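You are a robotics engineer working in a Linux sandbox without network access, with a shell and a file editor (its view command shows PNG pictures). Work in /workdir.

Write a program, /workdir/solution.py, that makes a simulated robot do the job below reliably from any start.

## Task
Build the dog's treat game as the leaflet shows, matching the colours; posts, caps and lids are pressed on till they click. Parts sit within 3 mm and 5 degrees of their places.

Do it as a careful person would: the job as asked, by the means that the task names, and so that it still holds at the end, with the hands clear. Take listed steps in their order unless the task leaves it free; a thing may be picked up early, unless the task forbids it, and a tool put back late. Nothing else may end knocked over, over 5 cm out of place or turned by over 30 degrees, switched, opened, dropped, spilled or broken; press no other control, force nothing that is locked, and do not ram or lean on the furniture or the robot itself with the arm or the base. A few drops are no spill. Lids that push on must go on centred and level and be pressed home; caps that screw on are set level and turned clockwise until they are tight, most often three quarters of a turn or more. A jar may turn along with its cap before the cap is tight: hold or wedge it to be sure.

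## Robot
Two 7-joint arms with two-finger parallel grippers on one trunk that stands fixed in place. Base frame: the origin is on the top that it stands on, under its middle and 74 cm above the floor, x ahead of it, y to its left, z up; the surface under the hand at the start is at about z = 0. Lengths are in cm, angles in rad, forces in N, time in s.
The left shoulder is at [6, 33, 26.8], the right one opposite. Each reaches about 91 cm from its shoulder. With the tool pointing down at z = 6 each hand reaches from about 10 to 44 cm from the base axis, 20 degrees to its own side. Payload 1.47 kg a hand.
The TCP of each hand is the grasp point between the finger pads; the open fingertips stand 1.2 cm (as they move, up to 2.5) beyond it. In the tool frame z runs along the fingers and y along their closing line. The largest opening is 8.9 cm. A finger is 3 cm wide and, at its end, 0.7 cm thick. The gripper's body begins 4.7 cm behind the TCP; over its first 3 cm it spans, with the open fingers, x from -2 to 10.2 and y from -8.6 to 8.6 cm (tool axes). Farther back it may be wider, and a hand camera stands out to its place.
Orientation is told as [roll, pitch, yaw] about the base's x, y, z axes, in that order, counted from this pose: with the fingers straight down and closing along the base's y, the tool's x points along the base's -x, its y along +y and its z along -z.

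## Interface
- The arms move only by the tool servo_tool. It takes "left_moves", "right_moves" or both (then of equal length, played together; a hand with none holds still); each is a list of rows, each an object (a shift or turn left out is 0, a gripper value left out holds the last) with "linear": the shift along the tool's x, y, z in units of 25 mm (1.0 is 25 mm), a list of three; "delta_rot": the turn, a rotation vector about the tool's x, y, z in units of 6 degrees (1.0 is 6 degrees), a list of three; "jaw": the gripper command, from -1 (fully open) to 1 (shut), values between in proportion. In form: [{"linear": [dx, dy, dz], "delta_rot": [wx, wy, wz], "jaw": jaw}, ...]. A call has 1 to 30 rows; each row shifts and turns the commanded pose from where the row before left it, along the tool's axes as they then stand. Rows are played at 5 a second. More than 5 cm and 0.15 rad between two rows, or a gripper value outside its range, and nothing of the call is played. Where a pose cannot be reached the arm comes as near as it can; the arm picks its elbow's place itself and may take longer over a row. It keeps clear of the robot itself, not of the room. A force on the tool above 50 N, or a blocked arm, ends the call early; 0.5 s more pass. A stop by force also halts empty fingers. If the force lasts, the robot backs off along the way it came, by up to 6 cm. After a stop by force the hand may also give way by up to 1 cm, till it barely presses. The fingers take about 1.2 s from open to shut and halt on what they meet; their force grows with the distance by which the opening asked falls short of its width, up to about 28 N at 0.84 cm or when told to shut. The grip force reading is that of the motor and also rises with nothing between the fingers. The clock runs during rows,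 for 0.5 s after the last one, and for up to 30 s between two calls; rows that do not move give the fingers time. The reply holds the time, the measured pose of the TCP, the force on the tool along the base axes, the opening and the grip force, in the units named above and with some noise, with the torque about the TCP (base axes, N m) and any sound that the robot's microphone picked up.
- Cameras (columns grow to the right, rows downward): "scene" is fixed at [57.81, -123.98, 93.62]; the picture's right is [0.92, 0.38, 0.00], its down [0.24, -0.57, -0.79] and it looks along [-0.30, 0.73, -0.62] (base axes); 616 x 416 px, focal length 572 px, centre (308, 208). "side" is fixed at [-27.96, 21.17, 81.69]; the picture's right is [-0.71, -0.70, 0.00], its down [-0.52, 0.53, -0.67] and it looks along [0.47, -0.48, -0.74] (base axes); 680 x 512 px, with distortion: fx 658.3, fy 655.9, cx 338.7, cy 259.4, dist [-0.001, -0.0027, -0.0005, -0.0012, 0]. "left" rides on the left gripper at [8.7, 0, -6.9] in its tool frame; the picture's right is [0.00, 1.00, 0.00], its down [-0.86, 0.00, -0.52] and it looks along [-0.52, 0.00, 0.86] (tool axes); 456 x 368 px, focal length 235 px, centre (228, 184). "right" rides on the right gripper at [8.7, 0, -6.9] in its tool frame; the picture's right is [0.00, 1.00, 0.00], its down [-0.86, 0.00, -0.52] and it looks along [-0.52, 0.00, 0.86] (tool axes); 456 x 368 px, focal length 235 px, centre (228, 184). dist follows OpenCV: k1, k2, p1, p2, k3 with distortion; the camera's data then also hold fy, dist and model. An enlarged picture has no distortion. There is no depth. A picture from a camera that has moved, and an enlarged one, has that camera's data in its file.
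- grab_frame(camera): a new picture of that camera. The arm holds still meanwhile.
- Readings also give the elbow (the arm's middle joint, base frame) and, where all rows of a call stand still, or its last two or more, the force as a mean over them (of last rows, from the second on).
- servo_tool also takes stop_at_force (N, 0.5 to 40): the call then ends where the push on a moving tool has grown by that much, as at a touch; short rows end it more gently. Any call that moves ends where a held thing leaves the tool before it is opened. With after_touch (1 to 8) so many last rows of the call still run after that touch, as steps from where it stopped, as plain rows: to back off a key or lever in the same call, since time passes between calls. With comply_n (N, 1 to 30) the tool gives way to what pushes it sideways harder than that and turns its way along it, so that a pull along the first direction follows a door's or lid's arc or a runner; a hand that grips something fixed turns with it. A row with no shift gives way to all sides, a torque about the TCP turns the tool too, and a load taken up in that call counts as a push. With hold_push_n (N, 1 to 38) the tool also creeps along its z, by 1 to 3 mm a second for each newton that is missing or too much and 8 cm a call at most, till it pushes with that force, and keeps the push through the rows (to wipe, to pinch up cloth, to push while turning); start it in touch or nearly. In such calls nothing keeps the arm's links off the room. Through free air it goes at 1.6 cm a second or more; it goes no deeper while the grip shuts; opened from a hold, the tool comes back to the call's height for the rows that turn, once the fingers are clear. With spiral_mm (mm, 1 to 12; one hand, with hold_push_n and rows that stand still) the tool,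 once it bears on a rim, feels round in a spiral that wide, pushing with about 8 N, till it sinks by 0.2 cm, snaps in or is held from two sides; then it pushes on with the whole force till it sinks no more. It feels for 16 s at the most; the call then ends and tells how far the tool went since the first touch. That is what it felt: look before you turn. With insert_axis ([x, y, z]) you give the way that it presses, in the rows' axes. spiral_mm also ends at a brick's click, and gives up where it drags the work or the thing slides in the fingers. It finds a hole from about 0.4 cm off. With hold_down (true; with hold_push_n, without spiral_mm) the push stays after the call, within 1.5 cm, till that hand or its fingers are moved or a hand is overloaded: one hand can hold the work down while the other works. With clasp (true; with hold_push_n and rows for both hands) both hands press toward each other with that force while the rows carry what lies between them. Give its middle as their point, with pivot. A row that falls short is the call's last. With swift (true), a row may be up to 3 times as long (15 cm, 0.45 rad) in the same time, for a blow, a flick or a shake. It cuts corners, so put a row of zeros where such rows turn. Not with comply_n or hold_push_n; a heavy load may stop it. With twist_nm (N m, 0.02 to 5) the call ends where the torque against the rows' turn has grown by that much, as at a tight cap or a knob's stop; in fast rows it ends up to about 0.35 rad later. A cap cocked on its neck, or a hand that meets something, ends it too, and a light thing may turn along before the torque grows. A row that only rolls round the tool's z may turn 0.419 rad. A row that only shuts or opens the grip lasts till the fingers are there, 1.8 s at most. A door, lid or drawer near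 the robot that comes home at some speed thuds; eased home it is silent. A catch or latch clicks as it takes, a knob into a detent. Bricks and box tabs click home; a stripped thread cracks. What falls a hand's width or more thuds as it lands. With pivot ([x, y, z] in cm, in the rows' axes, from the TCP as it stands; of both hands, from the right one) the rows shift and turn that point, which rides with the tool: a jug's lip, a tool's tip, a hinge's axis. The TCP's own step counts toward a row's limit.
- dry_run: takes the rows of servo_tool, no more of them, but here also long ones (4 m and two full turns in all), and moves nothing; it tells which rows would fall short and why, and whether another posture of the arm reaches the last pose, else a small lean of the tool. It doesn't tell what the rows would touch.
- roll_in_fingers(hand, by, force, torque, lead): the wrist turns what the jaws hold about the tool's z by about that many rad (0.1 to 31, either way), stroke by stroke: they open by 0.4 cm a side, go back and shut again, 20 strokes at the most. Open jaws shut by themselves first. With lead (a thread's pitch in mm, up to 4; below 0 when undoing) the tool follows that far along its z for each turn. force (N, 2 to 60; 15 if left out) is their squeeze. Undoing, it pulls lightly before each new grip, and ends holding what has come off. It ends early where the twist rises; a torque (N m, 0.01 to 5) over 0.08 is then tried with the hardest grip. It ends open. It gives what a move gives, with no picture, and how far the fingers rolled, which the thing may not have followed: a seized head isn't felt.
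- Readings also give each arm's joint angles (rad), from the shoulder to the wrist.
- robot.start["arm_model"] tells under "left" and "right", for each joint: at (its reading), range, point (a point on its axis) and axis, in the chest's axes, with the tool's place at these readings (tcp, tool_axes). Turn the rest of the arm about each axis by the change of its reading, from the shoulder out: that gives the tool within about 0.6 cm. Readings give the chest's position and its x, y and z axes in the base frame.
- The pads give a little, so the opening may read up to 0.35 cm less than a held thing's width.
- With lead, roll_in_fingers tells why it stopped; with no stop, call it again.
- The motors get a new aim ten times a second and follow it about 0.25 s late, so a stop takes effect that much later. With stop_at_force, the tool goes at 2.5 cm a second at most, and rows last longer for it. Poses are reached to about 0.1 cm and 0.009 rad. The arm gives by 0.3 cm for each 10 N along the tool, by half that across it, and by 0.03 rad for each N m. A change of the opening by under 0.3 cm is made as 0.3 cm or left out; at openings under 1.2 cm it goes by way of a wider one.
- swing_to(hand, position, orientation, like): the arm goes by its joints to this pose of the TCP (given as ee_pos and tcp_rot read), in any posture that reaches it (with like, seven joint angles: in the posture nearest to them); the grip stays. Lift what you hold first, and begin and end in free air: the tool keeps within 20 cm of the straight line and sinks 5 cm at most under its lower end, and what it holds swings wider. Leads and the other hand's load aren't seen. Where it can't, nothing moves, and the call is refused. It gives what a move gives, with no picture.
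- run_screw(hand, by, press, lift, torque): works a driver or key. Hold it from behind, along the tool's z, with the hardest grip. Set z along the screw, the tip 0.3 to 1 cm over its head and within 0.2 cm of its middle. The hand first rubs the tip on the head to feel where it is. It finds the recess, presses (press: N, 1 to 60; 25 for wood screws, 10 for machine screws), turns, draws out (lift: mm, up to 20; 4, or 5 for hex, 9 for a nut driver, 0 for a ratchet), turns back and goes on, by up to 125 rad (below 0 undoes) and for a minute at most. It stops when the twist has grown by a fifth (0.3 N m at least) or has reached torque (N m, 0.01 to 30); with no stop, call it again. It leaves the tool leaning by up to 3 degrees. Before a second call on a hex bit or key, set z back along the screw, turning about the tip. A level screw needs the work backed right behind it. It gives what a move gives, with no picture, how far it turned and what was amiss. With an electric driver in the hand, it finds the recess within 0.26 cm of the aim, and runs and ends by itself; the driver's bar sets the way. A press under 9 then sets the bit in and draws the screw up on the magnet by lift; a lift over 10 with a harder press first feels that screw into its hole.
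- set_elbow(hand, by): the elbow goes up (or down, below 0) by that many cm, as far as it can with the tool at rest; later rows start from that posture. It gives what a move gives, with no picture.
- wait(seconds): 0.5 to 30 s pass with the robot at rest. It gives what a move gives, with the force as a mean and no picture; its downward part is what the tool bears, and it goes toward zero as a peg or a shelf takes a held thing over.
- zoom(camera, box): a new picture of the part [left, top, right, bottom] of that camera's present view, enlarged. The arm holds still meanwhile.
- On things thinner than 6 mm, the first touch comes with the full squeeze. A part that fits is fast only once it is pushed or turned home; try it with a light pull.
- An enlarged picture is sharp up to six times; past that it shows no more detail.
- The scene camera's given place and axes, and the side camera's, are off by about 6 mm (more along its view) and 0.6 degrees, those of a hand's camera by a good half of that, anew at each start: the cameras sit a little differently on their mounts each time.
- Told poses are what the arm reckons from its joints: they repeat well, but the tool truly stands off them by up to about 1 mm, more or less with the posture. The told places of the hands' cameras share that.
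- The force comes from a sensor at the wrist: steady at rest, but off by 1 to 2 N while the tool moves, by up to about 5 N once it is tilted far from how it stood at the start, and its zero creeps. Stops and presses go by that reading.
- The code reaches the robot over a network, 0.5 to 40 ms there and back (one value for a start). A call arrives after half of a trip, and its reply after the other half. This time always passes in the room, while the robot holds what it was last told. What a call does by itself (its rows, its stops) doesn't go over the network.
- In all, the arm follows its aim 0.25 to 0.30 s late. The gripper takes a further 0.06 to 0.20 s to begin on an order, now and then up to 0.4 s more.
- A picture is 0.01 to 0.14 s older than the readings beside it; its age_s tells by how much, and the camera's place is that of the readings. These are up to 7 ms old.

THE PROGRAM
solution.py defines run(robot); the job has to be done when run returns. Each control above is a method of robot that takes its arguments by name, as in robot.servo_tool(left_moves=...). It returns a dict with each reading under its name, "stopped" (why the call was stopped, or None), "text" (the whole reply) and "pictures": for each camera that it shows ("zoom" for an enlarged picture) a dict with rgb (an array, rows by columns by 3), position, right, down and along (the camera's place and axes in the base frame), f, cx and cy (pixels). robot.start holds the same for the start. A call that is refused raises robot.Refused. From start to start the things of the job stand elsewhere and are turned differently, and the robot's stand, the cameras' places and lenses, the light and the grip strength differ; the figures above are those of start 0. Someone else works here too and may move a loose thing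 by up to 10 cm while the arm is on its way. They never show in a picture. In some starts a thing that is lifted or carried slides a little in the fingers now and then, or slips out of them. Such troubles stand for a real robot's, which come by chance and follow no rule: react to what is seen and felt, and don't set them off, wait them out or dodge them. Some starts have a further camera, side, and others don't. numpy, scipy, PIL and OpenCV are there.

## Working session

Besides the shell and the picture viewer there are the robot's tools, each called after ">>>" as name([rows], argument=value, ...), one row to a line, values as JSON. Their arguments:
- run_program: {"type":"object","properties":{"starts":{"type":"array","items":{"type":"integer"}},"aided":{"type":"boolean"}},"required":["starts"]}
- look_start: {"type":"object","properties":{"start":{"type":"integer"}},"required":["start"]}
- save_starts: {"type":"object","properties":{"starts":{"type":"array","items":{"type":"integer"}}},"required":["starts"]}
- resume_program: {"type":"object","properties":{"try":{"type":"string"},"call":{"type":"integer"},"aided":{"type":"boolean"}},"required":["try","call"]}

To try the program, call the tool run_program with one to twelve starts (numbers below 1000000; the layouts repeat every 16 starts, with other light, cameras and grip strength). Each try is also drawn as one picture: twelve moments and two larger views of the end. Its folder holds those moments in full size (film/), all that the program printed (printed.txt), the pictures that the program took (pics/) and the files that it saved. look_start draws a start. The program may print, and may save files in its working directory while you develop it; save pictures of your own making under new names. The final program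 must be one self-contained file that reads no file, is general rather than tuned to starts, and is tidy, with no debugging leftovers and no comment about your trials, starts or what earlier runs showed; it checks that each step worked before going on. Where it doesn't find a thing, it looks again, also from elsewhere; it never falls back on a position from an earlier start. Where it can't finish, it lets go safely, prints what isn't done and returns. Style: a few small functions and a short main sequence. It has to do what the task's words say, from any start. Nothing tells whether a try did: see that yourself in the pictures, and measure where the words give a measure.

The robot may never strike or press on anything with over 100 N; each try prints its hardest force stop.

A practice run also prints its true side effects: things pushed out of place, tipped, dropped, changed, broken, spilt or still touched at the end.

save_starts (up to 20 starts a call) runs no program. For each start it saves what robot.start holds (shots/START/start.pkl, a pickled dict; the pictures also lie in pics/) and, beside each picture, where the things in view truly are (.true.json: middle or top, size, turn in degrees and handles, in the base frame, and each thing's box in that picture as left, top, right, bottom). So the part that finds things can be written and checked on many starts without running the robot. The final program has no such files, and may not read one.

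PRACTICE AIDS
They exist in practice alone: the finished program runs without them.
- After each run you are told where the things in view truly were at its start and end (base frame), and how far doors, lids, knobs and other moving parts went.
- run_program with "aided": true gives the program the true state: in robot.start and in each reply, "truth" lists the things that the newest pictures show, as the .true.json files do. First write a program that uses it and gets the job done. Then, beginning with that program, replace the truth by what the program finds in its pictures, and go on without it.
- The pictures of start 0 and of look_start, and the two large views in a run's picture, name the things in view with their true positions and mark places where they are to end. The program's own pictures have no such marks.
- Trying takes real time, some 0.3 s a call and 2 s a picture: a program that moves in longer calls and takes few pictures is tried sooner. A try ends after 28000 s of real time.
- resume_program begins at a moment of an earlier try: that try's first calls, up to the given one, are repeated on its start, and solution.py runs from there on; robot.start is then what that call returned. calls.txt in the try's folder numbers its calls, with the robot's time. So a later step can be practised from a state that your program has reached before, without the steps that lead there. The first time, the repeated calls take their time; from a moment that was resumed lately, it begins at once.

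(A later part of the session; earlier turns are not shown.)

```bash
cd /workdir && cp dev/final_v7.py solution.py && md5sum solution.py && wc -l src/*.py && ls | head -50 && ls tries 2>/dev/null | tail -20
```

```text
fc8e1073a5b752bcd7c6503510b058d5  solution.py
   85 src/a_geometry.py
  191 src/b_kit.py
  281 src/c_vision.py
  192 src/d_arm.py
  209 src/e_bench.py
  180 src/f_plan.py
  329 src/g_steps.py
 1467 total
dev
pics
runs
shots
solution.py
src
src_old
src_v1
src_v2
src_v3
src_v4
src_v5
src_v6
src_v7
start0
```

```bash
cd /workdir && cat src/f_plan.py
```

```text
# ---------------------------------------------------------------- planning

@dataclass
class Plan:
    arm: Arm
    grasp: np.ndarray       # the tool's pose at the part
    release: np.ndarray     # the tool's pose at the part's new place
    move: str               # 'build' it in, 'stand' it on the table, or 'push' or 'drag' it into the open


def width_of(part):
    """A cup is taken by its knob while it stands, else by its rim."""
    return 5. if part.name == 'cup' and not part.upright() else part.kind.width


def tilt_of(up):
    """The tilt of the hand at which this direction in the tool's frame points up."""
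    return np.arctan2(up[0], -up[2])


def lowest_tip(T, gap):
    return moved(T, box(*finger_boxes(gap)[0]))[:, 2].min()


def grasps(part):
    """Yields poses of the tool that take the part, each with a cost."""
    frame, width, grips = part.pose, width_of(part), [part.kind.grip]
    if not part.upright():
        grips = {'post': (9., 4.), 'tube': (7.8, 2.3)}.get(part.name, [0.25])[:1 if frame[2, 2] < -0.7 else 2]
    if frame[2, 2] < -0.7 and part.name != 'cup':
        frame = frame @ shift(z=part.height) @ turn(x=np.pi)
    if part.name in ('post', 'cap'):
        yaws = np.arange(0, 2 * np.pi, np.pi / 2)
    elif part.name == 'tube' and part.upright():
        yaws = [half + off for half in (0, np.pi) for off in (0, 0.3, -0.3)]
    else:
        yaws = np.arange(0, 2 * np.pi, np.pi / 6) + (heading_of(frame[2]) if abs(frame[2, 2]) < 0.99 else 0)
    for grip, yaw, tilt in product(grips, yaws, (0, 0.15, -0.15, 0.3, -0.3, 0.45, -0.52, 0.6, 0.75, 0.9, 1.05)):
        T = frame @ turn(z=yaw) @ hand_pose((0, 0, 0), 0)
        angle = wrap(tilt - tilt_of(T[2]))
        if abs(T[2, 1]) > 0.45 or abs(angle) > 2.2:
            continue
        tips = (1.2 * np.sin(angle), 0, grip + 1.4 * abs(np.sin(angle)) + max(0, -np.cos(angle)))
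        T = frame @ turn(z=yaw) @ hand_pose(tips, 0, angle) @ shift(z=-tip_depth(width))
        T = shift(z=max(0, part.lowest() + 0.25 - lowest_tip(T, width))) @ T
        askew = abs(np.sin(2 * yaw)) if part.name == 'tube' and part.upright() else 0
        yield T, 10 * abs(tilt) + 10 * abs(T[2, 1]) + 2 * askew + 0.5 * (grips[0] - grip)


def before(grasp):
    return grasp @ shift(z=-9)


def into_game(bench, part, grasp):
    """The poses of the tool that put the part, so grasped, in its place, each with a cost."""
    held = inv(grasp) @ part.pose
    if not part.upright() or abs(tilt_of(held[:, 2])) > part.kind.most_tilt:
        return []
    return [(T @ inv(held), 0) for T in alike(part, bench.seat(part))]


def free_places(bench, part, arm):
    """The best few places on the table where the hand has room to tilt far both ways, each with a cost."""
    seat, places = bench.seat(part)[:3, 3], []
    builder = min(bench.arms, key=lambda other: norm(other.shoulder - seat))
    for radius, azimuth in product((36, 42, 49), arm.sign * np.arange(-arm.INWARD, 1.7, 0.14)):
        spot = arm.from_polar(radius, azimuth, 0)[:3, 3]
        room = bench.room(spot + [(0, 0, 1)], part)
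        if room > 5 and not bench.unseen(spot + lathe((0, 0), (4, 0), (8, 0), n=8)).any():
            cost = (max(0, 10 - room) + 0.05 * norm(spot - part.centre()) + 0.05 * norm(spot - seat)
                    + max(0, norm(spot - builder.shoulder) - 56))
            for twist in (1.3, -1.3, 0)[:3 if radius > 45 else 2]:
                place = arm.from_polar(radius, azimuth, 0, twist)
                tilted = [shift(z=3) @ place @ turn(y=tilt) for tilt in (-0.52, 1.05)]
                more = sum(arm.strain(T) + bench.crowding(arm, T, 7, part) for T in tilted)
                places.append((place, cost + more + abs(twist)))
    return sorted(places, key=lambda place: place[1])[:8]


def onto_table(part, grasp, places):
    """Yields poses of the tool that set the part down, turned toward upright as far as the hand can, with costs."""
    held, now = inv(grasp) @ part.pose, tilt_of(grasp[2])
    needed = wrap(tilt_of(held[:, 2]) - now)
    for turned in (needed, 0, np.pi / 2, -np.pi / 2):
        tilt, left = now + turned, abs(wrap(needed - turned))
        T = hand_pose((0, 0, 0), 0, tilt)
        height = -moved(T @ held, part.corners)[:, 2].min()
        fall = max(0, 0.15 - height - lowest_tip(T, width_of(part)))
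        facing = turn(z=np.pi * (wrap(needed - turned) < -0.5))     # so that the next turn goes the roomy way
        if -1.1 < tilt < 1.1 and fall < 0.8 and (turned == needed or left < abs(needed) + 0.01 > 0.5):
            for place, cost in places:
                release = shift(z=height + fall) @ place @ facing @ turn(y=tilt)
                yield release, cost + 12 * left + 5 * fall + 2 * abs(tilt)


def best_lift(bench, part, move, limit, settled):
    """The way to lift the part with the most room and the least strain; once settled, the hand would rather stay."""
    takes = [(cost + arm.strain(T) + 3 * arm.parked - 10 * (settled and unlike(arm.pose, before(T)) < 1), arm, T)
             for T, cost in grasps(part) for arm in bench.arms]
    places = lru_cache(lambda arm: free_places(bench, part, arm))
    best, least, width = None, np.inf, width_of(part)
    for cost, arm, grasp in sorted(takes, key=lambda take: take[0]):
        if cost < min(least, limit):
            cost += max(bench.crowding(arm, T, width + 2, part) for T in (grasp, before(grasp)))
        if cost < min(least, limit):
            releases = into_game(bench, part, grasp) if move == 'build' else onto_table(part, grasp, places(arm))
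            for release, more in releases:
                total = cost + more + arm.strain(release)
                if total < least:
                    total += bench.crowding(arm, release, width + 1, part)
                if total < least:
                    best, least = Plan(arm, grasp, release, move), total
    if best: best.total = least  #D
    return best


def free_ways(bench, part):
    """Yields shifts that take the part past the other things to where a hand can grip it, each with a cost."""
    corners = moved(part.pose, part.corners) + (0, 0, 0.4 if part.lowest() < 1.5 else 1.2)    # it may lie in a well
    plain = [(T, cost) for T, cost in grasps(part) if cost < 5]
    for bearing, length in product(np.arange(0, 2 * np.pi, np.pi / 8), (3.5, 7, 13)):
        way = moved(turn(z=bearing), (length, 0, 0))
        if bench.room(np.vstack([corners + way * share for share in np.linspace(0.2, 1, 8)]), part) > 0:
            spot, footprint = (part.centre() + way) * (1, 1, 0), (corners + way) * (1, 1, 0) + (0, 0, 1)
            unknown = bench.unseen(np.vstack([spot + lathe((4, 0), (8, 0), n=8), spot - way / 2 + square(3, 0)]))
            there = [(shift(*way) @ T, cost) for T, cost in plain]
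            taking = min([CLASH] + [cost + arm.strain(T) + bench.crowding(arm, T, width_of(part) + 2, part)
                                    for (T, cost), arm in product(there, bench.arms) if arm.strain(T) < CLASH])
            cramped = 4 * max(0, 6 - bench.room(footprint, part)) + 3 * max(0, 10 - room_to_body(footprint))
            yield way, taking + cramped + 3 * unknown.sum() + 0.3 * length


def touches(part, way):
    """Yields poses of the shut fingertips behind the part, or on its top if that is low and flat, with costs."""
    corners, ahead = moved(part.pose, part.corners), way / norm(way)
    middle, top = part.centre() * (1, 1, 0), corners[:, 2].max()
    back = ((corners - middle) @ ahead).min()
    tips = [('push', middle + ahead * (back - gap) + (0, 0, z))
            for gap in (1.4, 2.3) for z in (part.lowest() + 0.7, BOARD_TOP + 0.4) if part.lowest() < z < top - 0.7]
    if top - part.lowest() < 4.2:
        tips.append(('drag', middle + (0, 0, top + 0.5)))
    for (move, tip), yaw, tilt in product(tips, np.arange(0, 2 * np.pi, np.pi / 4), (0, 0.3, 0.6)):
        T = hand_pose(tip + (0, 0, 1.5 * np.sin(tilt)), heading_of(way) + yaw, tilt) @ shift(z=-tip_depth(0))
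        yield move, T, 10 * tilt + 3 * abs(np.sin(2 * yaw)) + 5 * (move == 'drag')


def best_slide(bench, part):
    """The best way to get the part into the open without taking hold of it."""
    slides = [(cost + more + 3 * arm.parked, Plan(arm, T, shift(*way) @ T, move))
              for way, cost in free_ways(bench, part) for move, T, more in touches(part, way) for arm in bench.arms]
    best, least = None, np.inf
    for cost, plan in sorted(slides, key=lambda slide: slide[0]):
        arm, poses = plan.arm, [before(plan.grasp), *np.linspace(plan.grasp, plan.release, 9)]
        if cost < least and outside(part.hull(), moved(plan.grasp, hand_points(0))).max(1).min() > 0.3:
            cost += arm.strain(plan.grasp) + arm.strain(plan.release)
            if cost < least and all(bench.crowding(arm, T, 0, part) < min(CLASH / 2, least - cost) for T in poses):
                best, least = plan, cost + max(bench.crowding(arm, T, 0, part) for T in poses)
    if best: best.total = least  #D
    return best


def plan_move(bench, part, settled):
    """Plans to take the part to its place; failing that, to stand it on a better spot or to slide it to one."""
    for move, limit in (('build', CLASH), ('stand', CLASH), ('slide', CLASH), ('build', np.inf), ('stand', np.inf)):
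        for _ in range(8):
            plan = best_slide(bench, part) if move == 'slide' else best_lift(bench, part, move, limit, settled)
            if not plan:
                break
            arm = bench.use(plan.arm)
            there = [*arm.arc(arm.pose, before(plan.grasp), 32), plan.grasp]
            down = [shift(z=z) @ plan.release for z in (12, 9, 6, 3, 0)]
            onward = down[::-1] if move == 'slide' else arm.arc(plan.grasp, down[0], 26) + down[1:]
            if arm.reaches(there + onward):
                log('plan', part, arm.side, plan.total, plan.move, arm.polar(plan.grasp), arm.polar(plan.release))  #D
                return plan
            arm.beyond.append(plan.release if arm.reaches(there) else plan.grasp)
            log('no reach', arm.side, plan.total, arm.polar(plan.grasp), arm.polar(plan.release), arm.beyond[-1] is plan.grasp)  #D
    raise Trouble('no hand can move it')
```

```bash
cd /workdir && cat src/g_steps.py
```

```text
# ---------------------------------------------------------------- the steps

LEAN = 0.11     # of a part as its first edge goes in


def aim(bench, part):
    """Brings an open hand over the part and returns a plan that rests on a close look at it."""
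    plan = plan_move(bench, part, settled=False)
    for _ in range(4):
        arm = plan.arm
        if plan.move in ('push', 'drag'):
            return plan
        if plan.move == 'build' and not arm.calibrated:
            bench.calibrate(arm)
        arm.grip(width_of(part) + 2)
        arm.travel(before(plan.grasp))
        view = arm.look()
        if not bench.find(part, [view], part.centre(), 13):
            raise Trouble('it is not where it was')
        bench.update_others(part, view)
        close = arm.zoom(view, moved(part.pose, part.corners))
        share = fit(part, [close], bench.others(part), ON_TABLE, reach=0.4)
        orient(part, [close])
        part.settle(0.12)
        log_fit(bench, part, [close], share)  #D
        plan = plan_move(bench, part, settled=True)
        if share > 0.4 and plan.arm is arm and unlike(arm.pose, before(plan.grasp)) < 1:
            return plan
    raise Trouble('it was not made out')


def pick(bench, part, plan):
    """Takes the part, if a last look still shows it between the fingers, and lifts it a little."""
    arm, width, expected = plan.arm, width_of(part), part.pose
    arm.grip(width + 2)
    arm.go(before(plan.grasp))
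    arm.go(plan.grasp @ shift(z=-4), stop_at_force=6)
    share = fit(part, [arm.look()], bench.others(part), ON_TABLE)
    change, part.pose = norm(part.centre() - moved(expected, part.middle)), expected
    log('last look', share, change)  #D
    if share < 0.3 or change > 0.6:
        raise Trouble('it is not where it was')
    arm.go(plan.grasp, step=0.5, stop_at_force=5)
    arm.grip(0)
    if abs(arm.gap - width) > 0.45:
        arm.fail(plan.grasp, f'the fingers closed to {arm.gap:.1f} cm')
    held, part.taken_from = inv(arm.pose) @ part.pose, part.pose
    arm.load, arm.held = part, shift(y=-moved(held, (0, 0, inv(held)[2, 3]))[1]) @ held
    if arm.move(shift(z=3) @ arm.pose, step=1, stop_at_force=8):
        arm.load = None
        arm.fail(plan.grasp, 'it is stuck')


def carry(bench, part, goal):
    """Carries the part just high enough to clear the kit, and higher where the way was not seen to be free."""
    arm = bench.arm
    height = 17 + norm(moved(arm.held, part.corners), axis=1).max()
    if any(bench.crowding(arm, T, part.kind.width, part) > 1 for T in arm.arc(arm.pose, goal, height)[:-1]):
        height = 33
    log('carry', height)  #D
    arm.travel(goal, height)


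def let_go(arm, room):
    arm.load = None
    arm.grip(arm.gap + room)
    arm.go(arm.pose @ shift(z=-4), shift(z=4) @ arm.pose @ shift(z=-4.5), step=2, within=np.inf)


def set_down(bench, part, release):
    arm = bench.arm
    carry(bench, part, shift(z=9) @ release)
    arm.raise_elbow()
    arm.go(shift(z=3) @ release, step=2, stop_at_force=6)
    arm.move(shift(z=-0.3) @ release, step=0.25, stop_at_force=2.5)
    log('set down', (arm.pose - release)[:3, 3], arm.joints)  #D
    part.pose = release @ arm.held
    part.settle(0.7)
    let_go(arm, 1.6)


def mate_of(bench, part):
    """The post that a cap goes on, or the tube that a lid goes on."""
    name = {'cap': 'post', 'lid': 'tube'}.get(part.name)
    return next((other for other in bench.parts if other.name == name and other.place[0, 3] == part.place[0, 3]), None)


def sight(bench, part):
    """From above its place, measures how the part lies in the hand and where exactly it has to go."""
    arm, mate = bench.arm, mate_of(bench, part)
    view = arm.look()
    slid = [shift(z=-way) @ part.pose for way in np.arange(0, part.height - part.kind.grip, 0.8)]
    close = arm.zoom(view, np.vstack([moved(T, part.corners) for T in slid]))
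    spread = ROLLS_IN_HAND if part.name == 'tube' else IN_HAND
    share = fit_best(part, slid, [close], bench.others(part), spread, axes=arm.pose)
    if part.name == 'post':
        orient(part, [close])
    log_fit(bench, part, [close], share, inv(arm.pose) @ part.pose, arm.held)  #D
    if share < 0.4 or not part.upright():
        raise Trouble('it was not made out in the hand')
    arm.held = inv(arm.pose) @ part.pose
    below = arm.zoom(view, moved(bench.seat(part), square(3, part.kind.depth)))
    if not bench.fit_board([view, below], spread=(1, 1, 0.1, 0.003, 0.003, 0.1)):
        raise Trouble('the board is not where it was')
    if part.name in ('post', 'cup'):
        fit(bench.board, [below], bench.others(bench.board), (0.2, 0.2, 0.01, 0.001, 0.001, 0.001), 0.2)
        log_fit(bench, bench.board, [below], 0.)  #D
    seat = bench.seat(part)
    if mate:
        share = fit(mate, [below], bench.others(mate), (0.3, 0.3, 0.03, 0.02, 0.003, 0.01), 0.4, seat)
        log_fit(bench, mate, [below], share, inv(bench.seat(mate)) @ mate.pose)  #D
        if share > 0.4:
            seat[:2, 3] = moved(mate.pose, (0, 0, mate.height))[:2]
    return seat


def leaning(part, seat, held, way, lean, aside, height):
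    """The tool's pose with the part's edge on that side so far beside and above where it goes in."""
    edge, aside = shift(*way * abs(part.kind.edge)), way * aside * np.sign(part.kind.edge)
    return (seat @ edge @ shift(*aside) @ shift(z=part.kind.depth + height)
            @ turn(*np.cross((0, 0, 1), way) * lean) @ inv(held @ edge))


def ways_to_lean(bench, part, seat, held):
    """The sides to which the part can lean as it goes in; first the one with the most room and the least strain."""
    arm, ways = bench.arm, lathe((1, 0), n=8)
    inward = 1 if arm.stretch(seat @ inv(held))[0] > 35 else -1

    def cost(way):
        T = leaning(part, seat, held, way, LEAN, 0, 1)
        return (min(CLASH, arm.strain(T)) + bench.crowding(arm, T, arm.gap, part)
                + 0.3 * inward * norm(moved(seat, way) - arm.shoulder))

    return sorted({'cup': ways, 'lid': ways[::4]}.get(part.name, ways[1::2]), key=cost)


def insert(bench, part, seat, attempt):
    """Dips one edge of the leaning part in, draws it against the wall, rights it and lowers it."""
    arm, kind, held = bench.arm, part.kind, bench.arm.held
    if kind.symmetry:
        seat = max(alike(part, seat), key=lambda T: np.trace(T.T[:3, :3] @ (arm.pose @ held)[:3, :3]))
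    else:
        held = held @ turn(z=heading_of((inv(arm.pose @ held) @ seat)[:, 0]))
    way, lean = ways_to_lean(bench, part, seat, held)[attempt % 2], LEAN * bool(kind.edge)
    start, wall, dip = (-0.4, 0.25, -0.45 - 0.07 * part.height) if attempt else (-0.25, 0.18, -0.45)
    at = partial(leaning, part, seat, held, way)

    def height():
        return moved(inv(seat) @ arm.pose @ held, way * abs(kind.edge))[2] - kind.depth

    def where(what):  #D
        T = inv(seat @ shift(*way * abs(kind.edge)) @ shift(z=kind.depth)) @ arm.pose @ held @ shift(*way * abs(kind.edge))  #D
        log(what, way, T[:3, 3] * 10, np.degrees(turn_of(T)))  #D
    arm.go(at(0, 0, height()), at(0, 0, 4), at(lean, start, 2), step=2)
    arm.go(at(lean, start, 0.5), step=0.5, stop_at_force=10)
    where('over')  #D
    if kind.edge:
        arm.move(at(lean, start, dip), step=0.1, stop_at_force=3)
        where('dipped')  #D
        dip = height()
        arm.move(at(lean, wall, dip), at(0, wall, dip), step=0.1, bend=0.02, stop_at_force=10)
        where('righted')  #D
    arm.move(at(0, 0, min(height(), 0.5) - 0.1), at(0, 0, -kind.depth - 0.4), step=0.2,
             stop_at_force=15 if kind.press_gap else 4)
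    where('lowered')  #D
    return height() < min(-0.5 * kind.depth, 0.6 - kind.depth)


def put_in(bench, part, release):
    """Brings the held part to its place in the game."""
    arm, clicks = bench.arm, bench.arm.clicks
    back = release[:3, 2] / release[2, 2] if part.kind.press_gap else np.array([0, 0, 1])
    above = shift(*back * part.kind.hover) @ shift(z=part.kind.depth) @ release
    carry(bench, part, above)
    for attempt in range(4):
        if insert(bench, part, sight(bench, part), attempt):
            part.rest_on(bench.board)
            let_go(arm, 1.2)
            part.clicked = arm.clicks > clicks
            return
        arm.go(shift(z=above[2, 3] - arm.pose[2, 3]) @ arm.pose, above, step=2)
        arm.call('wait', seconds=4)     # a tube that was touched swings for a while
    arm.fail(release, 'it did not go in')


def press_home(bench, part):
    """Presses on the part with the fingertips, harder each time, till it clicks."""
    arm, gap, clicks = bench.arm, part.kind.press_gap, bench.arm.clicks
    top = np.r_[moved(part.pose, (0, 0, part.height))[:2], part.kind.seat + part.height]
    row = heading_of(bench.board.pose[:, 0])
    quarter = np.pi / 2 * round(wrap(heading_of(arm.pose[:, 0]) - row) / (np.pi / 2))
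    home = hand_pose(top + (0, 0, tip_depth(gap)), row + quarter)
    arm.grip(gap)
    arm.travel(shift(z=2) @ home, arm.pose[2, 3])
    for force in (22, 32, 40):
        arm.move(shift(z=-1.8) @ home, step=0.2, stop_at_force=force)
        log('pressed', force, arm.pose[2, 3] - home[2, 3], arm.clicks - clicks)  #D
        if arm.clicks > clicks:
            break
    arm.go(shift(z=6) @ home, step=2, within=np.inf)
    part.presses += 1
    part.clicked = arm.clicks > clicks


def seen_in_place(bench, part, views):
    part.pose = seat = min(alike(part, bench.seat(part)), key=lambda T: norm(T - part.pose))
    share = fit(part, views, bench.others(part), SEATED, reach=0.4)
    log_fit(bench, part, views, share)  #D
    good, part.pose = share > 0.5 and bench.in_place(part, 0.5, np.radians(5)), seat
    return good


def slide(bench, part, plan):
    """Pushes or drags the part into the open with the shut fingertips, and sees where it has got to."""
    arm = plan.arm
    arm.grip(0)
    arm.travel(before(plan.grasp))
    arm.go(plan.grasp, step=0.5, stop_at_force=5)
    if plan.move == 'drag':
        arm.play([{}] * 9 + rows_along([arm.pose, plan.release], step=0.7, bend=0.1), hold_push_n=6)
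    else:
        arm.move(plan.release, step=0.5, stop_at_force=8)
    log('slid', (arm.pose - plan.release)[:3, 3])  #D
    part.pose = shift(*(arm.pose - plan.grasp)[:2, 3]) @ part.pose
    withdraw(bench)
    locate(bench, part)


def move_on(bench, part):
    """Takes the part to its place, or one step nearer to that."""
    plan = aim(bench, part)
    if plan.move != 'build':
        plan.arm.mishaps.append(plan.grasp)     # so that a move that did not help is not made again
    if plan.move in ('push', 'drag'):
        return slide(bench, part, plan)
    pick(bench, part, plan)
    (put_in if plan.move == 'build' else set_down)(bench, part, plan.release)


def build_in(bench, part):
    """Puts the part in its place, presses it home and checks it there."""
    log('=====', part)  #D
    for _ in range(6):
        if not part.base:
            move_on(bench, part)
    if not part.base:
        raise Trouble('it did not stand up')
    if part.kind.press_gap and not part.clicked:
        press_home(bench, part)
    arm = bench.arm
    view = arm.look()
    bench.fit_board([view])
    if not seen_in_place(bench, part, [arm.zoom(view, moved(bench.seat(part), part.corners))]):
        raise Trouble('it does not sit in its place')
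    if part.kind.press_gap and not part.clicked:
        if part.presses < 3:
            raise Trouble('it did not click')
        print(f'{part}: it is pressed right down, but no click was heard')
    arm.rise(26)
    arm.raise_elbow()
    part.done = True


def withdraw(bench):
    """After trouble: lifts the hand clear, and puts back what it still holds."""
    arm = bench.arm
    arm.call('wait', seconds=1.5)
    if not arm.load and 0.5 < arm.gap < 7:
        arm.grip(arm.gap + 1.5)
    if arm.pose[2, 3] < 28:
        arm.move(arm.pose @ shift(z=0 if arm.load else -4), step=2)
        arm.rise(31)
    arm.untangle()
    arm.raise_elbow()
    if arm.load:
        part = arm.load
        releases = [(part.taken_from @ inv(arm.held), -10), *onto_table(part, arm.pose, free_places(bench, part, arm))]
        set_down(bench, part, min(releases, key=lambda release: release[1] + arm.strain(release[0]))[0])


def persist(bench, step, part=None, tries=8):
    """Does the step, starting afresh after any trouble; tells whether it got done."""
    for arm in bench.arms:
        arm.mishaps, arm.beyond = [], []
    for attempt in range(tries + 1):
        try:
            if attempt:
                withdraw(bench)
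            if attempt < tries:
                if part and (attempt or part.pose is None or not part.upright()):
                    locate(bench, part)
                step(bench, part) if part else step(bench)
                return True
        except (Trouble, bench.robot.Refused) as trouble:
            print(f'{part or "the kit"}: {trouble}')
            log_trouble(bench, part, trouble)  #D
    return False


def check(bench):
    """Takes a last look from two sides, and marks as lost what has left its place."""
    bench.arm.grip(0)
    bench.look_at_board()
    views = bench.close_ups(moved(bench.board.pose, box((-14.5, 14.5), (-8.5, 8.5), (0, 14))))
    bench.fit_board(views)
    lost = [part for part in bench.parts if part.name not in ('post', 'tube') and not seen_in_place(bench, part, views)]
    log('out of place', *lost)  #D
    for part in lost:
        part.base, part.local, part.done = None, None, False


def clear_hands(bench):
    bench.use(bench.arm).park(bench.board.centre())


def run(robot):
    bench = Bench(robot)
    if persist(bench, survey, tries=3):
        for _ in range(3):
            if not all(part.done or persist(bench, build_in, part) for part in bench.parts):
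                break
            persist(bench, check, tries=2)
            if all(part.done for part in bench.parts):
                break
        persist(bench, clear_hands, tries=2)
    missing = [str(part) for part in bench.parts if not part.done]
    print('Not done: ' + ', '.join(missing) if missing else 'The game is built.')
```

```bash
cd /workdir && cat src/e_bench.py src/d_arm.py
```

```text
# ---------------------------------------------------------------- what stands where

CLASH = 40.     # the cost of a pose in which the hand would touch another thing


class Bench:
    """The arms, the kit as last seen, and the pictures that show which space is free."""

    def __init__(self, robot):
        self.robot = robot
        self.arms = [Arm(robot, side) for side in ('left', 'right')]
        self.arm = self.arms[0]     # the one in use
        self.board, self.parts = Thing('board', 'wood'), parts_in_order()
        self.overviews = []

    def others(self, thing):
        return [other for other in (self.board, *self.parts) if other is not thing and other.pose is not None]

    def seat(self, part):
        return self.board.pose @ part.place

    def in_place(self, part, shift_limit, turn_limit):
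        errors = [inv(T) @ part.pose @ shift(*part.middle) for T in alike(part, self.seat(part))]
        error = min(errors, key=lambda T: norm(turn_of(T)))
        log('error', part, error[:3, 3] - part.middle, np.degrees(turn_of(error)))  #D
        return (norm(error[:3, 3] - part.middle) < shift_limit
                and norm(turn_of(error)[:3 if part.kind.symmetry else 2]) < turn_limit)

    def use(self, arm):
        for other in self.arms:
            if other is not arm and not other.parked:
                self.arm = other
                other.park(self.board.centre())
        self.arm = arm
        return arm

    def overview(self, point, aside=0.):
        """A picture of that spot from high above, from so far to the side."""
        def cost(arm):
            distance = arm.polar(pose(point))[0]
            return 0.2 * abs(distance - 36) + max(0, distance - 58) + 8 * arm.parked

        arm = self.use(min(self.arms, key=cost))
        distance, bearing = arm.polar(pose(point))[:2]
        radius, lean = (np.interp(distance, (15, 30, 52, 72), v) for v in ((33, 37, 44, 60), (-0.1, 0.05, 0.45, 0.5)))
        azimuth = arm.clear_of_trunk(bearing, abs(aside) / (radius + 6)) + aside / (radius + 6)
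        sideways = distance * np.sin(bearing - azimuth) / 80
        arm.travel(arm.from_polar(radius, azimuth, 36, 0, sideways, -lean), 36, within=np.inf)
        return arm.look()

    def close_ups(self, points):
        """Enlarged pictures of these points from two sides."""
        return [self.arm.zoom(view, points) for view in (self.overview(points.mean(0), aside) for aside in (-17, 17))]

    def fit_board(self, views, spread=ON_TABLE, **options):
        """Finds the board anew near where it was, with the posts and caps that are fast on it."""
        board = self.board
        board.pose = before = pose((*board.pose[:2, 3], 0), (0, 0, heading_of(board.pose[:, 0])))
        riders = [part for part in self.parts if part.clicked and part.name != 'lid']
        share = fit(board, views, self.others(board), spread, riders=riders, **options)
        log_fit(self, board, views, share)  #D
        if share < 0.55:
            board.pose = before
        return share >= 0.55

    def look_at_board(self):
        view = self.overview(self.board.centre())
        if not self.fit_board([view], spread=ROUGHLY, reach=2):
            self.board.pose = next(search(self.board, [view], [], self.board.centre(), 25), self.board.pose)
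            if not self.fit_board([view], spread=ROUGHLY, reach=2):
                raise Trouble('the board was not made out')
        return view

    def calibrate(self, arm):
        """Finds how the hand's camera sits on its mount, from pictures of the board."""
        arm.grip(0)
        views = []
        for x, twist in ((-8, -1.5), (8, -1.5), (0, 0), (8, 1.5), (-8, 1.5)):
            spot = self.board.pose @ shift(x, 2, BOARD_TOP)
            radius, azimuth = arm.polar(spot)[:2]
            arm.travel(arm.from_polar(min(radius, 62), azimuth, 21, twist), 21 if views else 32, within=np.inf)
            views.append(arm.look())
            views.append(arm.zoom(views[-1], moved(spot, square(5, 0))))
        if not self.fit_board(views, spread=(1, 1, 0.01, 0.001, 0.001, 0.1), reach=1.2,
                              camera_spread=(0.4, 0.4, 0.4, 0.01, 0.01, 0.01)):
            arm.mount_error = np.eye(4)
            raise Trouble('the board is not where it was')
        arm.calibrated = True
        log('mount', arm.mount_error[:3, 3], np.degrees(turn_of(arm.mount_error)))  #D

    def find(self, part, views, around, radius, rests=(np.eye(4),)):
        """Looks for a loose part where it was, or near by in one of these rests; else it keeps its old pose."""
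        before, others = part.pose, self.others(part)
        starts = [] if before is None else [before]
        starts += [T @ turn(z=yaw) for rest in rests for T in search(part, views, others, around, radius, rest)
                   for yaw in ((0, 0.5, -0.5) if part.name == 'post' and T[2, 2] > 0.9 else (0,))]
        views = [view for view in views if view.arm.calibrated] or views
        share = fit_best(part, starts, views, others, ON_TABLE)
        log('find', part, share, None if part.pose is None else part.centre())  #D
        if share < 0.45:
            part.pose = before
        return share >= 0.45

    def update_others(self, part, view):
        """Notes where the other loose parts in this view are now; they may have been moved or knocked over."""
        for other in self.others(part)[1:]:
            if not other.base and view.sees(other) > 0.8 and not self.find(other, [view], other.centre(), 12):
                self.find(other, [view], other.centre(), 18, other.rests())

    def unseen(self, points):
        """Which of these points no overview showed to be free."""
        return sum(sample(view.free, view.project(points)) for view in self.overviews) < 0.5

    def rooms(self, points, part, within=3):
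        """Yields the room that is left between these points and each other thing near them."""
        for other in self.others(part):
            radius = norm(other.corners - other.middle, axis=1).max()
            near = points[norm(points - other.centre(), axis=1) < radius + within]
            if len(near):
                yield outside(other.hull(), near).max(1).min()

    def room(self, points, part):
        """The room between these points and the nearest other thing, or the robot's body."""
        return min([room_to_body(points), *self.rooms(points, part, within=10)])

    def crowding(self, arm, T, gap, part):
        """A cost for how near the hand and wrist come to other things, and to space that was not seen to be free."""
        points = np.vstack([moved(T, hand_points(gap)), moved(arm.wrist(T), WRIST_POINTS)])
        if points[:, 2].min() < 0.1:
            return np.inf
        cost = sum(2 * max(0, 1.5 - room) ** 2 + CLASH * (room < 0.2) for room in self.rooms(points, part))
        cost += 3 * max(0, 1.5 - room_to_body(points)) ** 2
        points = points[::3]
        unknown = self.unseen(points) & self.unseen(points * (1, 1, 0)) & (points[:, 2] < 30)
        return cost + min(CLASH, 3 * unknown.sum())


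def find_board(bench):
    """Looks out from both hands and from the fixed cameras, turning further till the board shows."""
    robot, board, views = bench.robot, bench.board, []
    for arm in bench.arms:
        arm.rise(34)
        arm.grip(0)
    for azimuth in (0, 0.6, -0.4):
        for bench.arm in bench.arms:
            bench.arm.travel(bench.arm.from_polar(33, azimuth * bench.arm.sign, 45, 0, 0, -0.54), 42)
            bench.arm.raise_elbow()
            views.append(bench.arm.look())
        views += [View(robot.grab_frame(camera=name)['pictures'][name])
                  for name in ('scene', 'side') if name in robot.start['pictures']]
        board.pose = next(search(board, views, [], np.array([35, 0, 0]), 75, least=0.35), None)
        if board.pose is not None:
            return views
    raise Trouble('the board was not found')


def survey(bench):
    """Finds the board and the parts round it."""
    views = find_board(bench)
    views += [bench.overview(moved(bench.board.pose, (x, -4, 0))) for x in (28, -28)]
    views.append(bench.look_at_board())
    bench.calibrate(bench.arm)
    for part in bench.parts:
        bench.find(part, [view for view in views if view.arm], bench.board.centre(), 60)
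    for view in views:
        table = cv2.morphologyEx(view.maps['table'], cv2.MORPH_OPEN, np.ones((5, 5)))
        view.free = np.maximum(table, cv2.dilate(np.float32(view.paint(bench.others(None)) > 0), np.ones((7, 7))))
    bench.overviews = views


def examine(bench, part, view):
    """Makes out from two more sides how the part lies that was glimpsed in this view."""
    views = [view] + bench.close_ups(part.centre() + square(norm(part.corners - part.middle, axis=1).max() + 3, -3, 3))
    others, starts = bench.others(part), [part.pose]
    for rest in part.rests():
        starts += list(search(part, views, others, part.centre(), 6, rest, np.arange(0, 15, 0.9)))[:1]
    starts += [T @ turn(x=lean) for T in starts[1:] for lean in (0.35, -0.35) if part.name != 'tube']
    fit_best(part, starts, views, others, ANYHOW, reach=1.2)
    share = fit(part, views, others, ANYHOW)
    orient(part, views[1:])
    log_fit(bench, part, views, share, part.pose)  #D
    part.settle(0.12)
    return share > 0.45


def locate(bench, part):
    """Looks for a part that may lie anywhere and anyhow: first where it was, then round the board."""
    bench.arm.grip(0)
    bench.look_at_board()
    part.rest_on(None)
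    last = bench.seat(part) if part.pose is None else part.pose
    ring = moved(bench.board.pose, np.vstack([(0, 0, 0), lathe((28, 0), n=6), lathe((50, 0), n=8)]))
    ring = ring[~bench.unseen(ring)]
    for spot in [last[:3, 3] * (1, 1, 0), *sorted(ring, key=lambda spot: norm(spot - last[:3, 3]))]:
        view, others = bench.overview(spot), bench.others(part)
        starts = [T for rest in part.rests() for T in search(part, [view], others, spot, 35, rest, (0, BOARD_TOP, 14))]
        if (fit_best(part, [bench.seat(part), *starts], [view], others, ON_TABLE) > 0.3
                and examine(bench, part, view)):
            break
    else:
        part.pose = last
        raise Trouble('it was not found')
    bench.update_others(part, view)
    if bench.in_place(part, *((2, np.inf) if part.clicked else (0.5, 0.1))):
        part.rest_on(bench.board)
    else:
        part.clicked = False


# ---------------------------------------------------------------- the arms

class Trouble(Exception):
    """A step did not work; it may be tried again after a new look."""


def rows_along(poses, step, bend):
    """Rows of servo_tool that lead through the poses, in whole mm and half degrees as the arm takes them."""
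    rows, now = [], poses[0]
    for a, b in zip(poses, poses[1:]):
        change = inv(a) @ b
        n = int(max(norm(change[:3, 3]) / step, norm(turn_of(change)) / bend)) + 1
        for share in np.arange(1, n + 1) / n:
            rest = inv(now) @ a @ pose(change[:3, 3] * share, turn_of(change) * share)
            way, degrees = (rest[:3, 3] * 10).round() / 10, (np.degrees(turn_of(rest)) * 2).round() / 2
            rows.append({'linear': (way / 2.5).tolist(), 'delta_rot': (degrees / 6).tolist()})
            now = now @ pose(way, np.radians(degrees))
    return rows


class Arm:
    REACH = 63.5    # from the shoulder to the wrist
    INWARD = 1.3    # how far it can swing toward the middle and stay well clear of the trunk

    def __init__(self, robot, side):
        self.robot, self.side = robot, side
        self.sign = 1 if side == 'left' else -1
        self.shoulder = np.array([6., 33. * self.sign, 0.])
        self.mount_error, self.calibrated, self.parked, self.clicks = np.eye(4), False, False, 0
        self.load = self.held = None    # what it holds, and the pose of that in the tool's frame
        self.mishaps = []               # poses at which something went wrong
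        self.beyond = []                # poses that turned out to be out of reach
        self.table_hues = [TABLE_HUE] * 2   # as expected, and then as each picture of its camera has shown it
        self.read(robot.start)

    def read(self, reply):
        def reading(name):
            return np.array(reply[f'{self.side}_{name}'])
        self.pose = pose(reading('ee_pos'), Rotation.from_euler('xyz', reading('tcp_rot')).as_rotvec()) @ turn(y=np.pi)
        self.gap, self.joints = float(reading('finger_gap')), reading('joint angles')
        self.clicks += 'snap' in reply['text']
        log_reply(self, reply)  #D

    def call(self, control, **arguments):
        """Uses one of the robot's controls; returns why it was cut short, if it was."""
        try:
            reply = getattr(self.robot, control)(**arguments)
        except self.robot.Refused as refusal:
            raise Trouble(str(refusal)) from refusal
        self.read(reply)
        if self.load and (self.gap < 1 or 'left the tool' in str(reply['stopped'])):
            self.load.pose, self.load = pose(self.pose[:3, 3] * (1, 1, 0)), None
            raise Trouble('it slipped out of the fingers')
        if self.load:
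            self.load.pose = self.pose @ self.held
        return reply['stopped']

    def play(self, rows, **options):
        self.parked = False
        for i in range(0, len(rows), 30):
            stopped = self.call('servo_tool', **{self.side + '_moves': rows[i:i + 30]}, **options)
            if stopped:
                return stopped

    def move(self, *poses, step=3.5, bend=0.13, **options):
        return self.play(rows_along([self.pose, *poses], step, bend), **options)

    def go(self, *poses, within=0.8, **options):
        """Moves through free air, and makes sure of arriving."""
        stopped = self.move(*poses, **options)
        if stopped or norm((self.pose - poses[-1])[:3, 3]) > within:
            self.fail(poses[-1], stopped or f'the {self.side} hand fell short of its aim')

    def fail(self, T, reason):
        self.mishaps.append(T)
        raise Trouble(reason)

    def grip(self, gap):
        self.play([{'jaw': float(np.clip(1 - 2 * gap / 8.9, -1, 1))}])

    def look(self):
        self.call('wait', seconds=0.6)
        picture = self.robot.grab_frame(camera=self.side)['pictures'][self.side]
        self.table_hues.append(commonest_hue(picture['rgb']))
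        return View(picture, self)

    def zoom(self, view, points, margin=0.8):
        """An enlarged picture of these points; view is the camera's present one."""
        uv = np.clip(view.project(points), 0, view.size)
        span = np.ptp(uv, axis=0) + 2 * margin * view.scale(points.mean(0))
        size = view.size * np.clip((span / view.size).max(), 0.2, 1)
        corner = np.clip((uv.min(0) + uv.max(0) - size) / 2, 0, view.size - size)
        reply = self.robot.zoom(camera=self.side, box=[int(v) for v in (*corner, *(corner + size))])
        return View(reply['pictures']['zoom'], self)

    def polar(self, T):
        """Radius, azimuth and height about the shoulder; the wrist's twist; the fingers' lean."""
        x, y, z = T[:3, 3] - self.shoulder
        azimuth = np.arctan2(y, x)
        R = turn(z=-azimuth) @ T @ turn(x=np.pi)
        axis = np.cross((0, 0, 1), R[:3, 2])
        lean = axis * np.arccos(np.clip(R[2, 2], -1, 1)) / max(norm(axis), 1e-9)
        return np.r_[np.hypot(x, y), azimuth, z, turn_of(turn(*-lean) @ R)[2], lean[:2]]

    def from_polar(self, radius, azimuth, z, twist=0., lean_x=0., lean_y=0.):
        return (pose(self.shoulder, (0, 0, azimuth)) @ pose((radius, 0, z), (lean_x, lean_y, 0))
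                @ turn(z=twist) @ turn(x=np.pi))

    def clear_of_trunk(self, azimuth, margin=0.):
        return self.sign * np.clip(self.sign * azimuth, margin - self.INWARD, 2)

    def wrist(self, T):
        """The pose of the wrist's middle joint for this pose of the tool; it turns about its y."""
        W = T @ shift(z=-24.7)
        return W @ turn(z=heading_of((self.shoulder - W[:3, 3])[:2] @ W[:2, :3])) @ shift(x=7.6)

    def stretch(self, T):
        """How far out and how far up from the shoulder the wrist then is."""
        x, y, z = moved(turn(z=-heading_of(T[:3, 3] - self.shoulder)), self.wrist(T)[:3, 3] - self.shoulder)
        return np.sign(x) * np.hypot(x, y), z - 26.8

    def headroom(self, T):
        """How far the hand can rise from this pose."""
        out, up = self.stretch(T)
        return np.sqrt(max(self.REACH ** 2 - out ** 2, 0)) - up

    def strain(self, T):
        """A cost for poses that twist the wrist, stretch the arm, or fold it till the elbow must swing aside."""
        (out, up), twist = self.stretch(T), self.polar(T)[3]
        swing = np.interp(np.hypot(out, up), (10.3, 12, 15), (0.6, 0.35, 0))
        x, y, _ = moved(T, [(0, 0, -8), (9, 0, -9)]).T     # the hand's body and its camera
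        from_columns = min(np.hypot(x - self.shoulder[0], abs(y) - abs(self.shoulder[1])) - (13.8, 10))
        if (out < 7 or np.hypot(out, up) < 10.3 or abs(twist) + swing > 2.75 or self.headroom(T) < 15
                or from_columns < 0 or any(unlike(T, old) < 0.4 for old in self.beyond)):
            return np.inf
        mishaps = sum(max(0, 2 - unlike(T, old)) for old in self.mishaps)
        return 0.2 * twist ** 2 + 10 * swing + max(0, out - 48) / 10 + 3 * max(0, 1.5 - from_columns) + 4 * mishaps

    def arc(self, start, goal, height):
        """Poses that lead up to height, or as near as the arm can, round the shoulder and down to goal."""
        a, b = self.polar(start), self.polar(goal)
        if start is self.pose:
            wound = self.sign * self.joints[6]
            a[3] = wound + wrap(a[3] - wound)
        a[2], b[2] = max(a[2], height), max(b[2], height)
        poses = [self.from_polar(*v) for v in np.linspace(a, b, 9)]
        return [shift(z=min(0, self.headroom(T))) @ T for T in poses] + [goal]

    def rise(self, height):
        """Lifts the hand to that height, or as near as it reaches; slantwise if the other arm is in the way."""
        def missing(height):
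            return min(height - self.pose[2, 3], self.headroom(self.pose))

        if missing(height) > 0.5:
            self.move(shift(z=missing(height)) @ self.pose)
        if missing(min(height, 26)) > 2:
            way = moved(turn(z=self.polar(self.pose)[1]), (-0.5, 0, 1)) * missing(height)
            self.go(shift(*way) @ self.pose, within=2, stop_at_force=6)

    def travel(self, goal, height=32., **options):
        if abs(self.joints[2]) > 0.4:
            self.raise_elbow()
        self.rise(height)
        self.go(*self.arc(self.pose, goal, height), **options)

    def reaches(self, poses):
        rows = rows_along([self.pose, *poses], step=100, bend=3)
        try:
            text = self.robot.dry_run(**{self.side + '_moves': rows})['text']  #D
            if 'every row is in reach' not in text: log('   dry', len(rows), text[:700])  #D
            return 'every row is in reach' in text  #D
            return 'every row is in reach' in self.robot.dry_run(**{self.side + '_moves': rows})['text']
        except self.robot.Refused:
            return False

    def raise_elbow(self):
        self.call('set_elbow', hand=self.side, by=30)

    def untangle(self):
        """Swings back to the plain posture if the upper arm or the wrist has turned over and there is a way."""
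        for azimuth in (self.clear_of_trunk(self.polar(self.pose)[1]), 0.):
            if max(abs(self.joints[[2, 4]])) > 1.7:
                with suppress(Trouble):
                    self.call('swing_to', hand=self.side, position=self.from_polar(38, azimuth, 42)[:3, 3].tolist(),
                              orientation=[0, 0, wrap(azimuth + np.pi)], like=[azimuth, -0.3, 0, 1.6, 0, 1.9, 0])

    def park(self, away_from):
        spots = [self.from_polar(28, azimuth * self.sign, 45) for azimuth in (0.25, 0.7, 1.2)]
        self.travel(next((T for T in spots if norm((T[:3, 3] - away_from)[:2]) > 36), spots[-1]), height=42)
        self.parked = True
```

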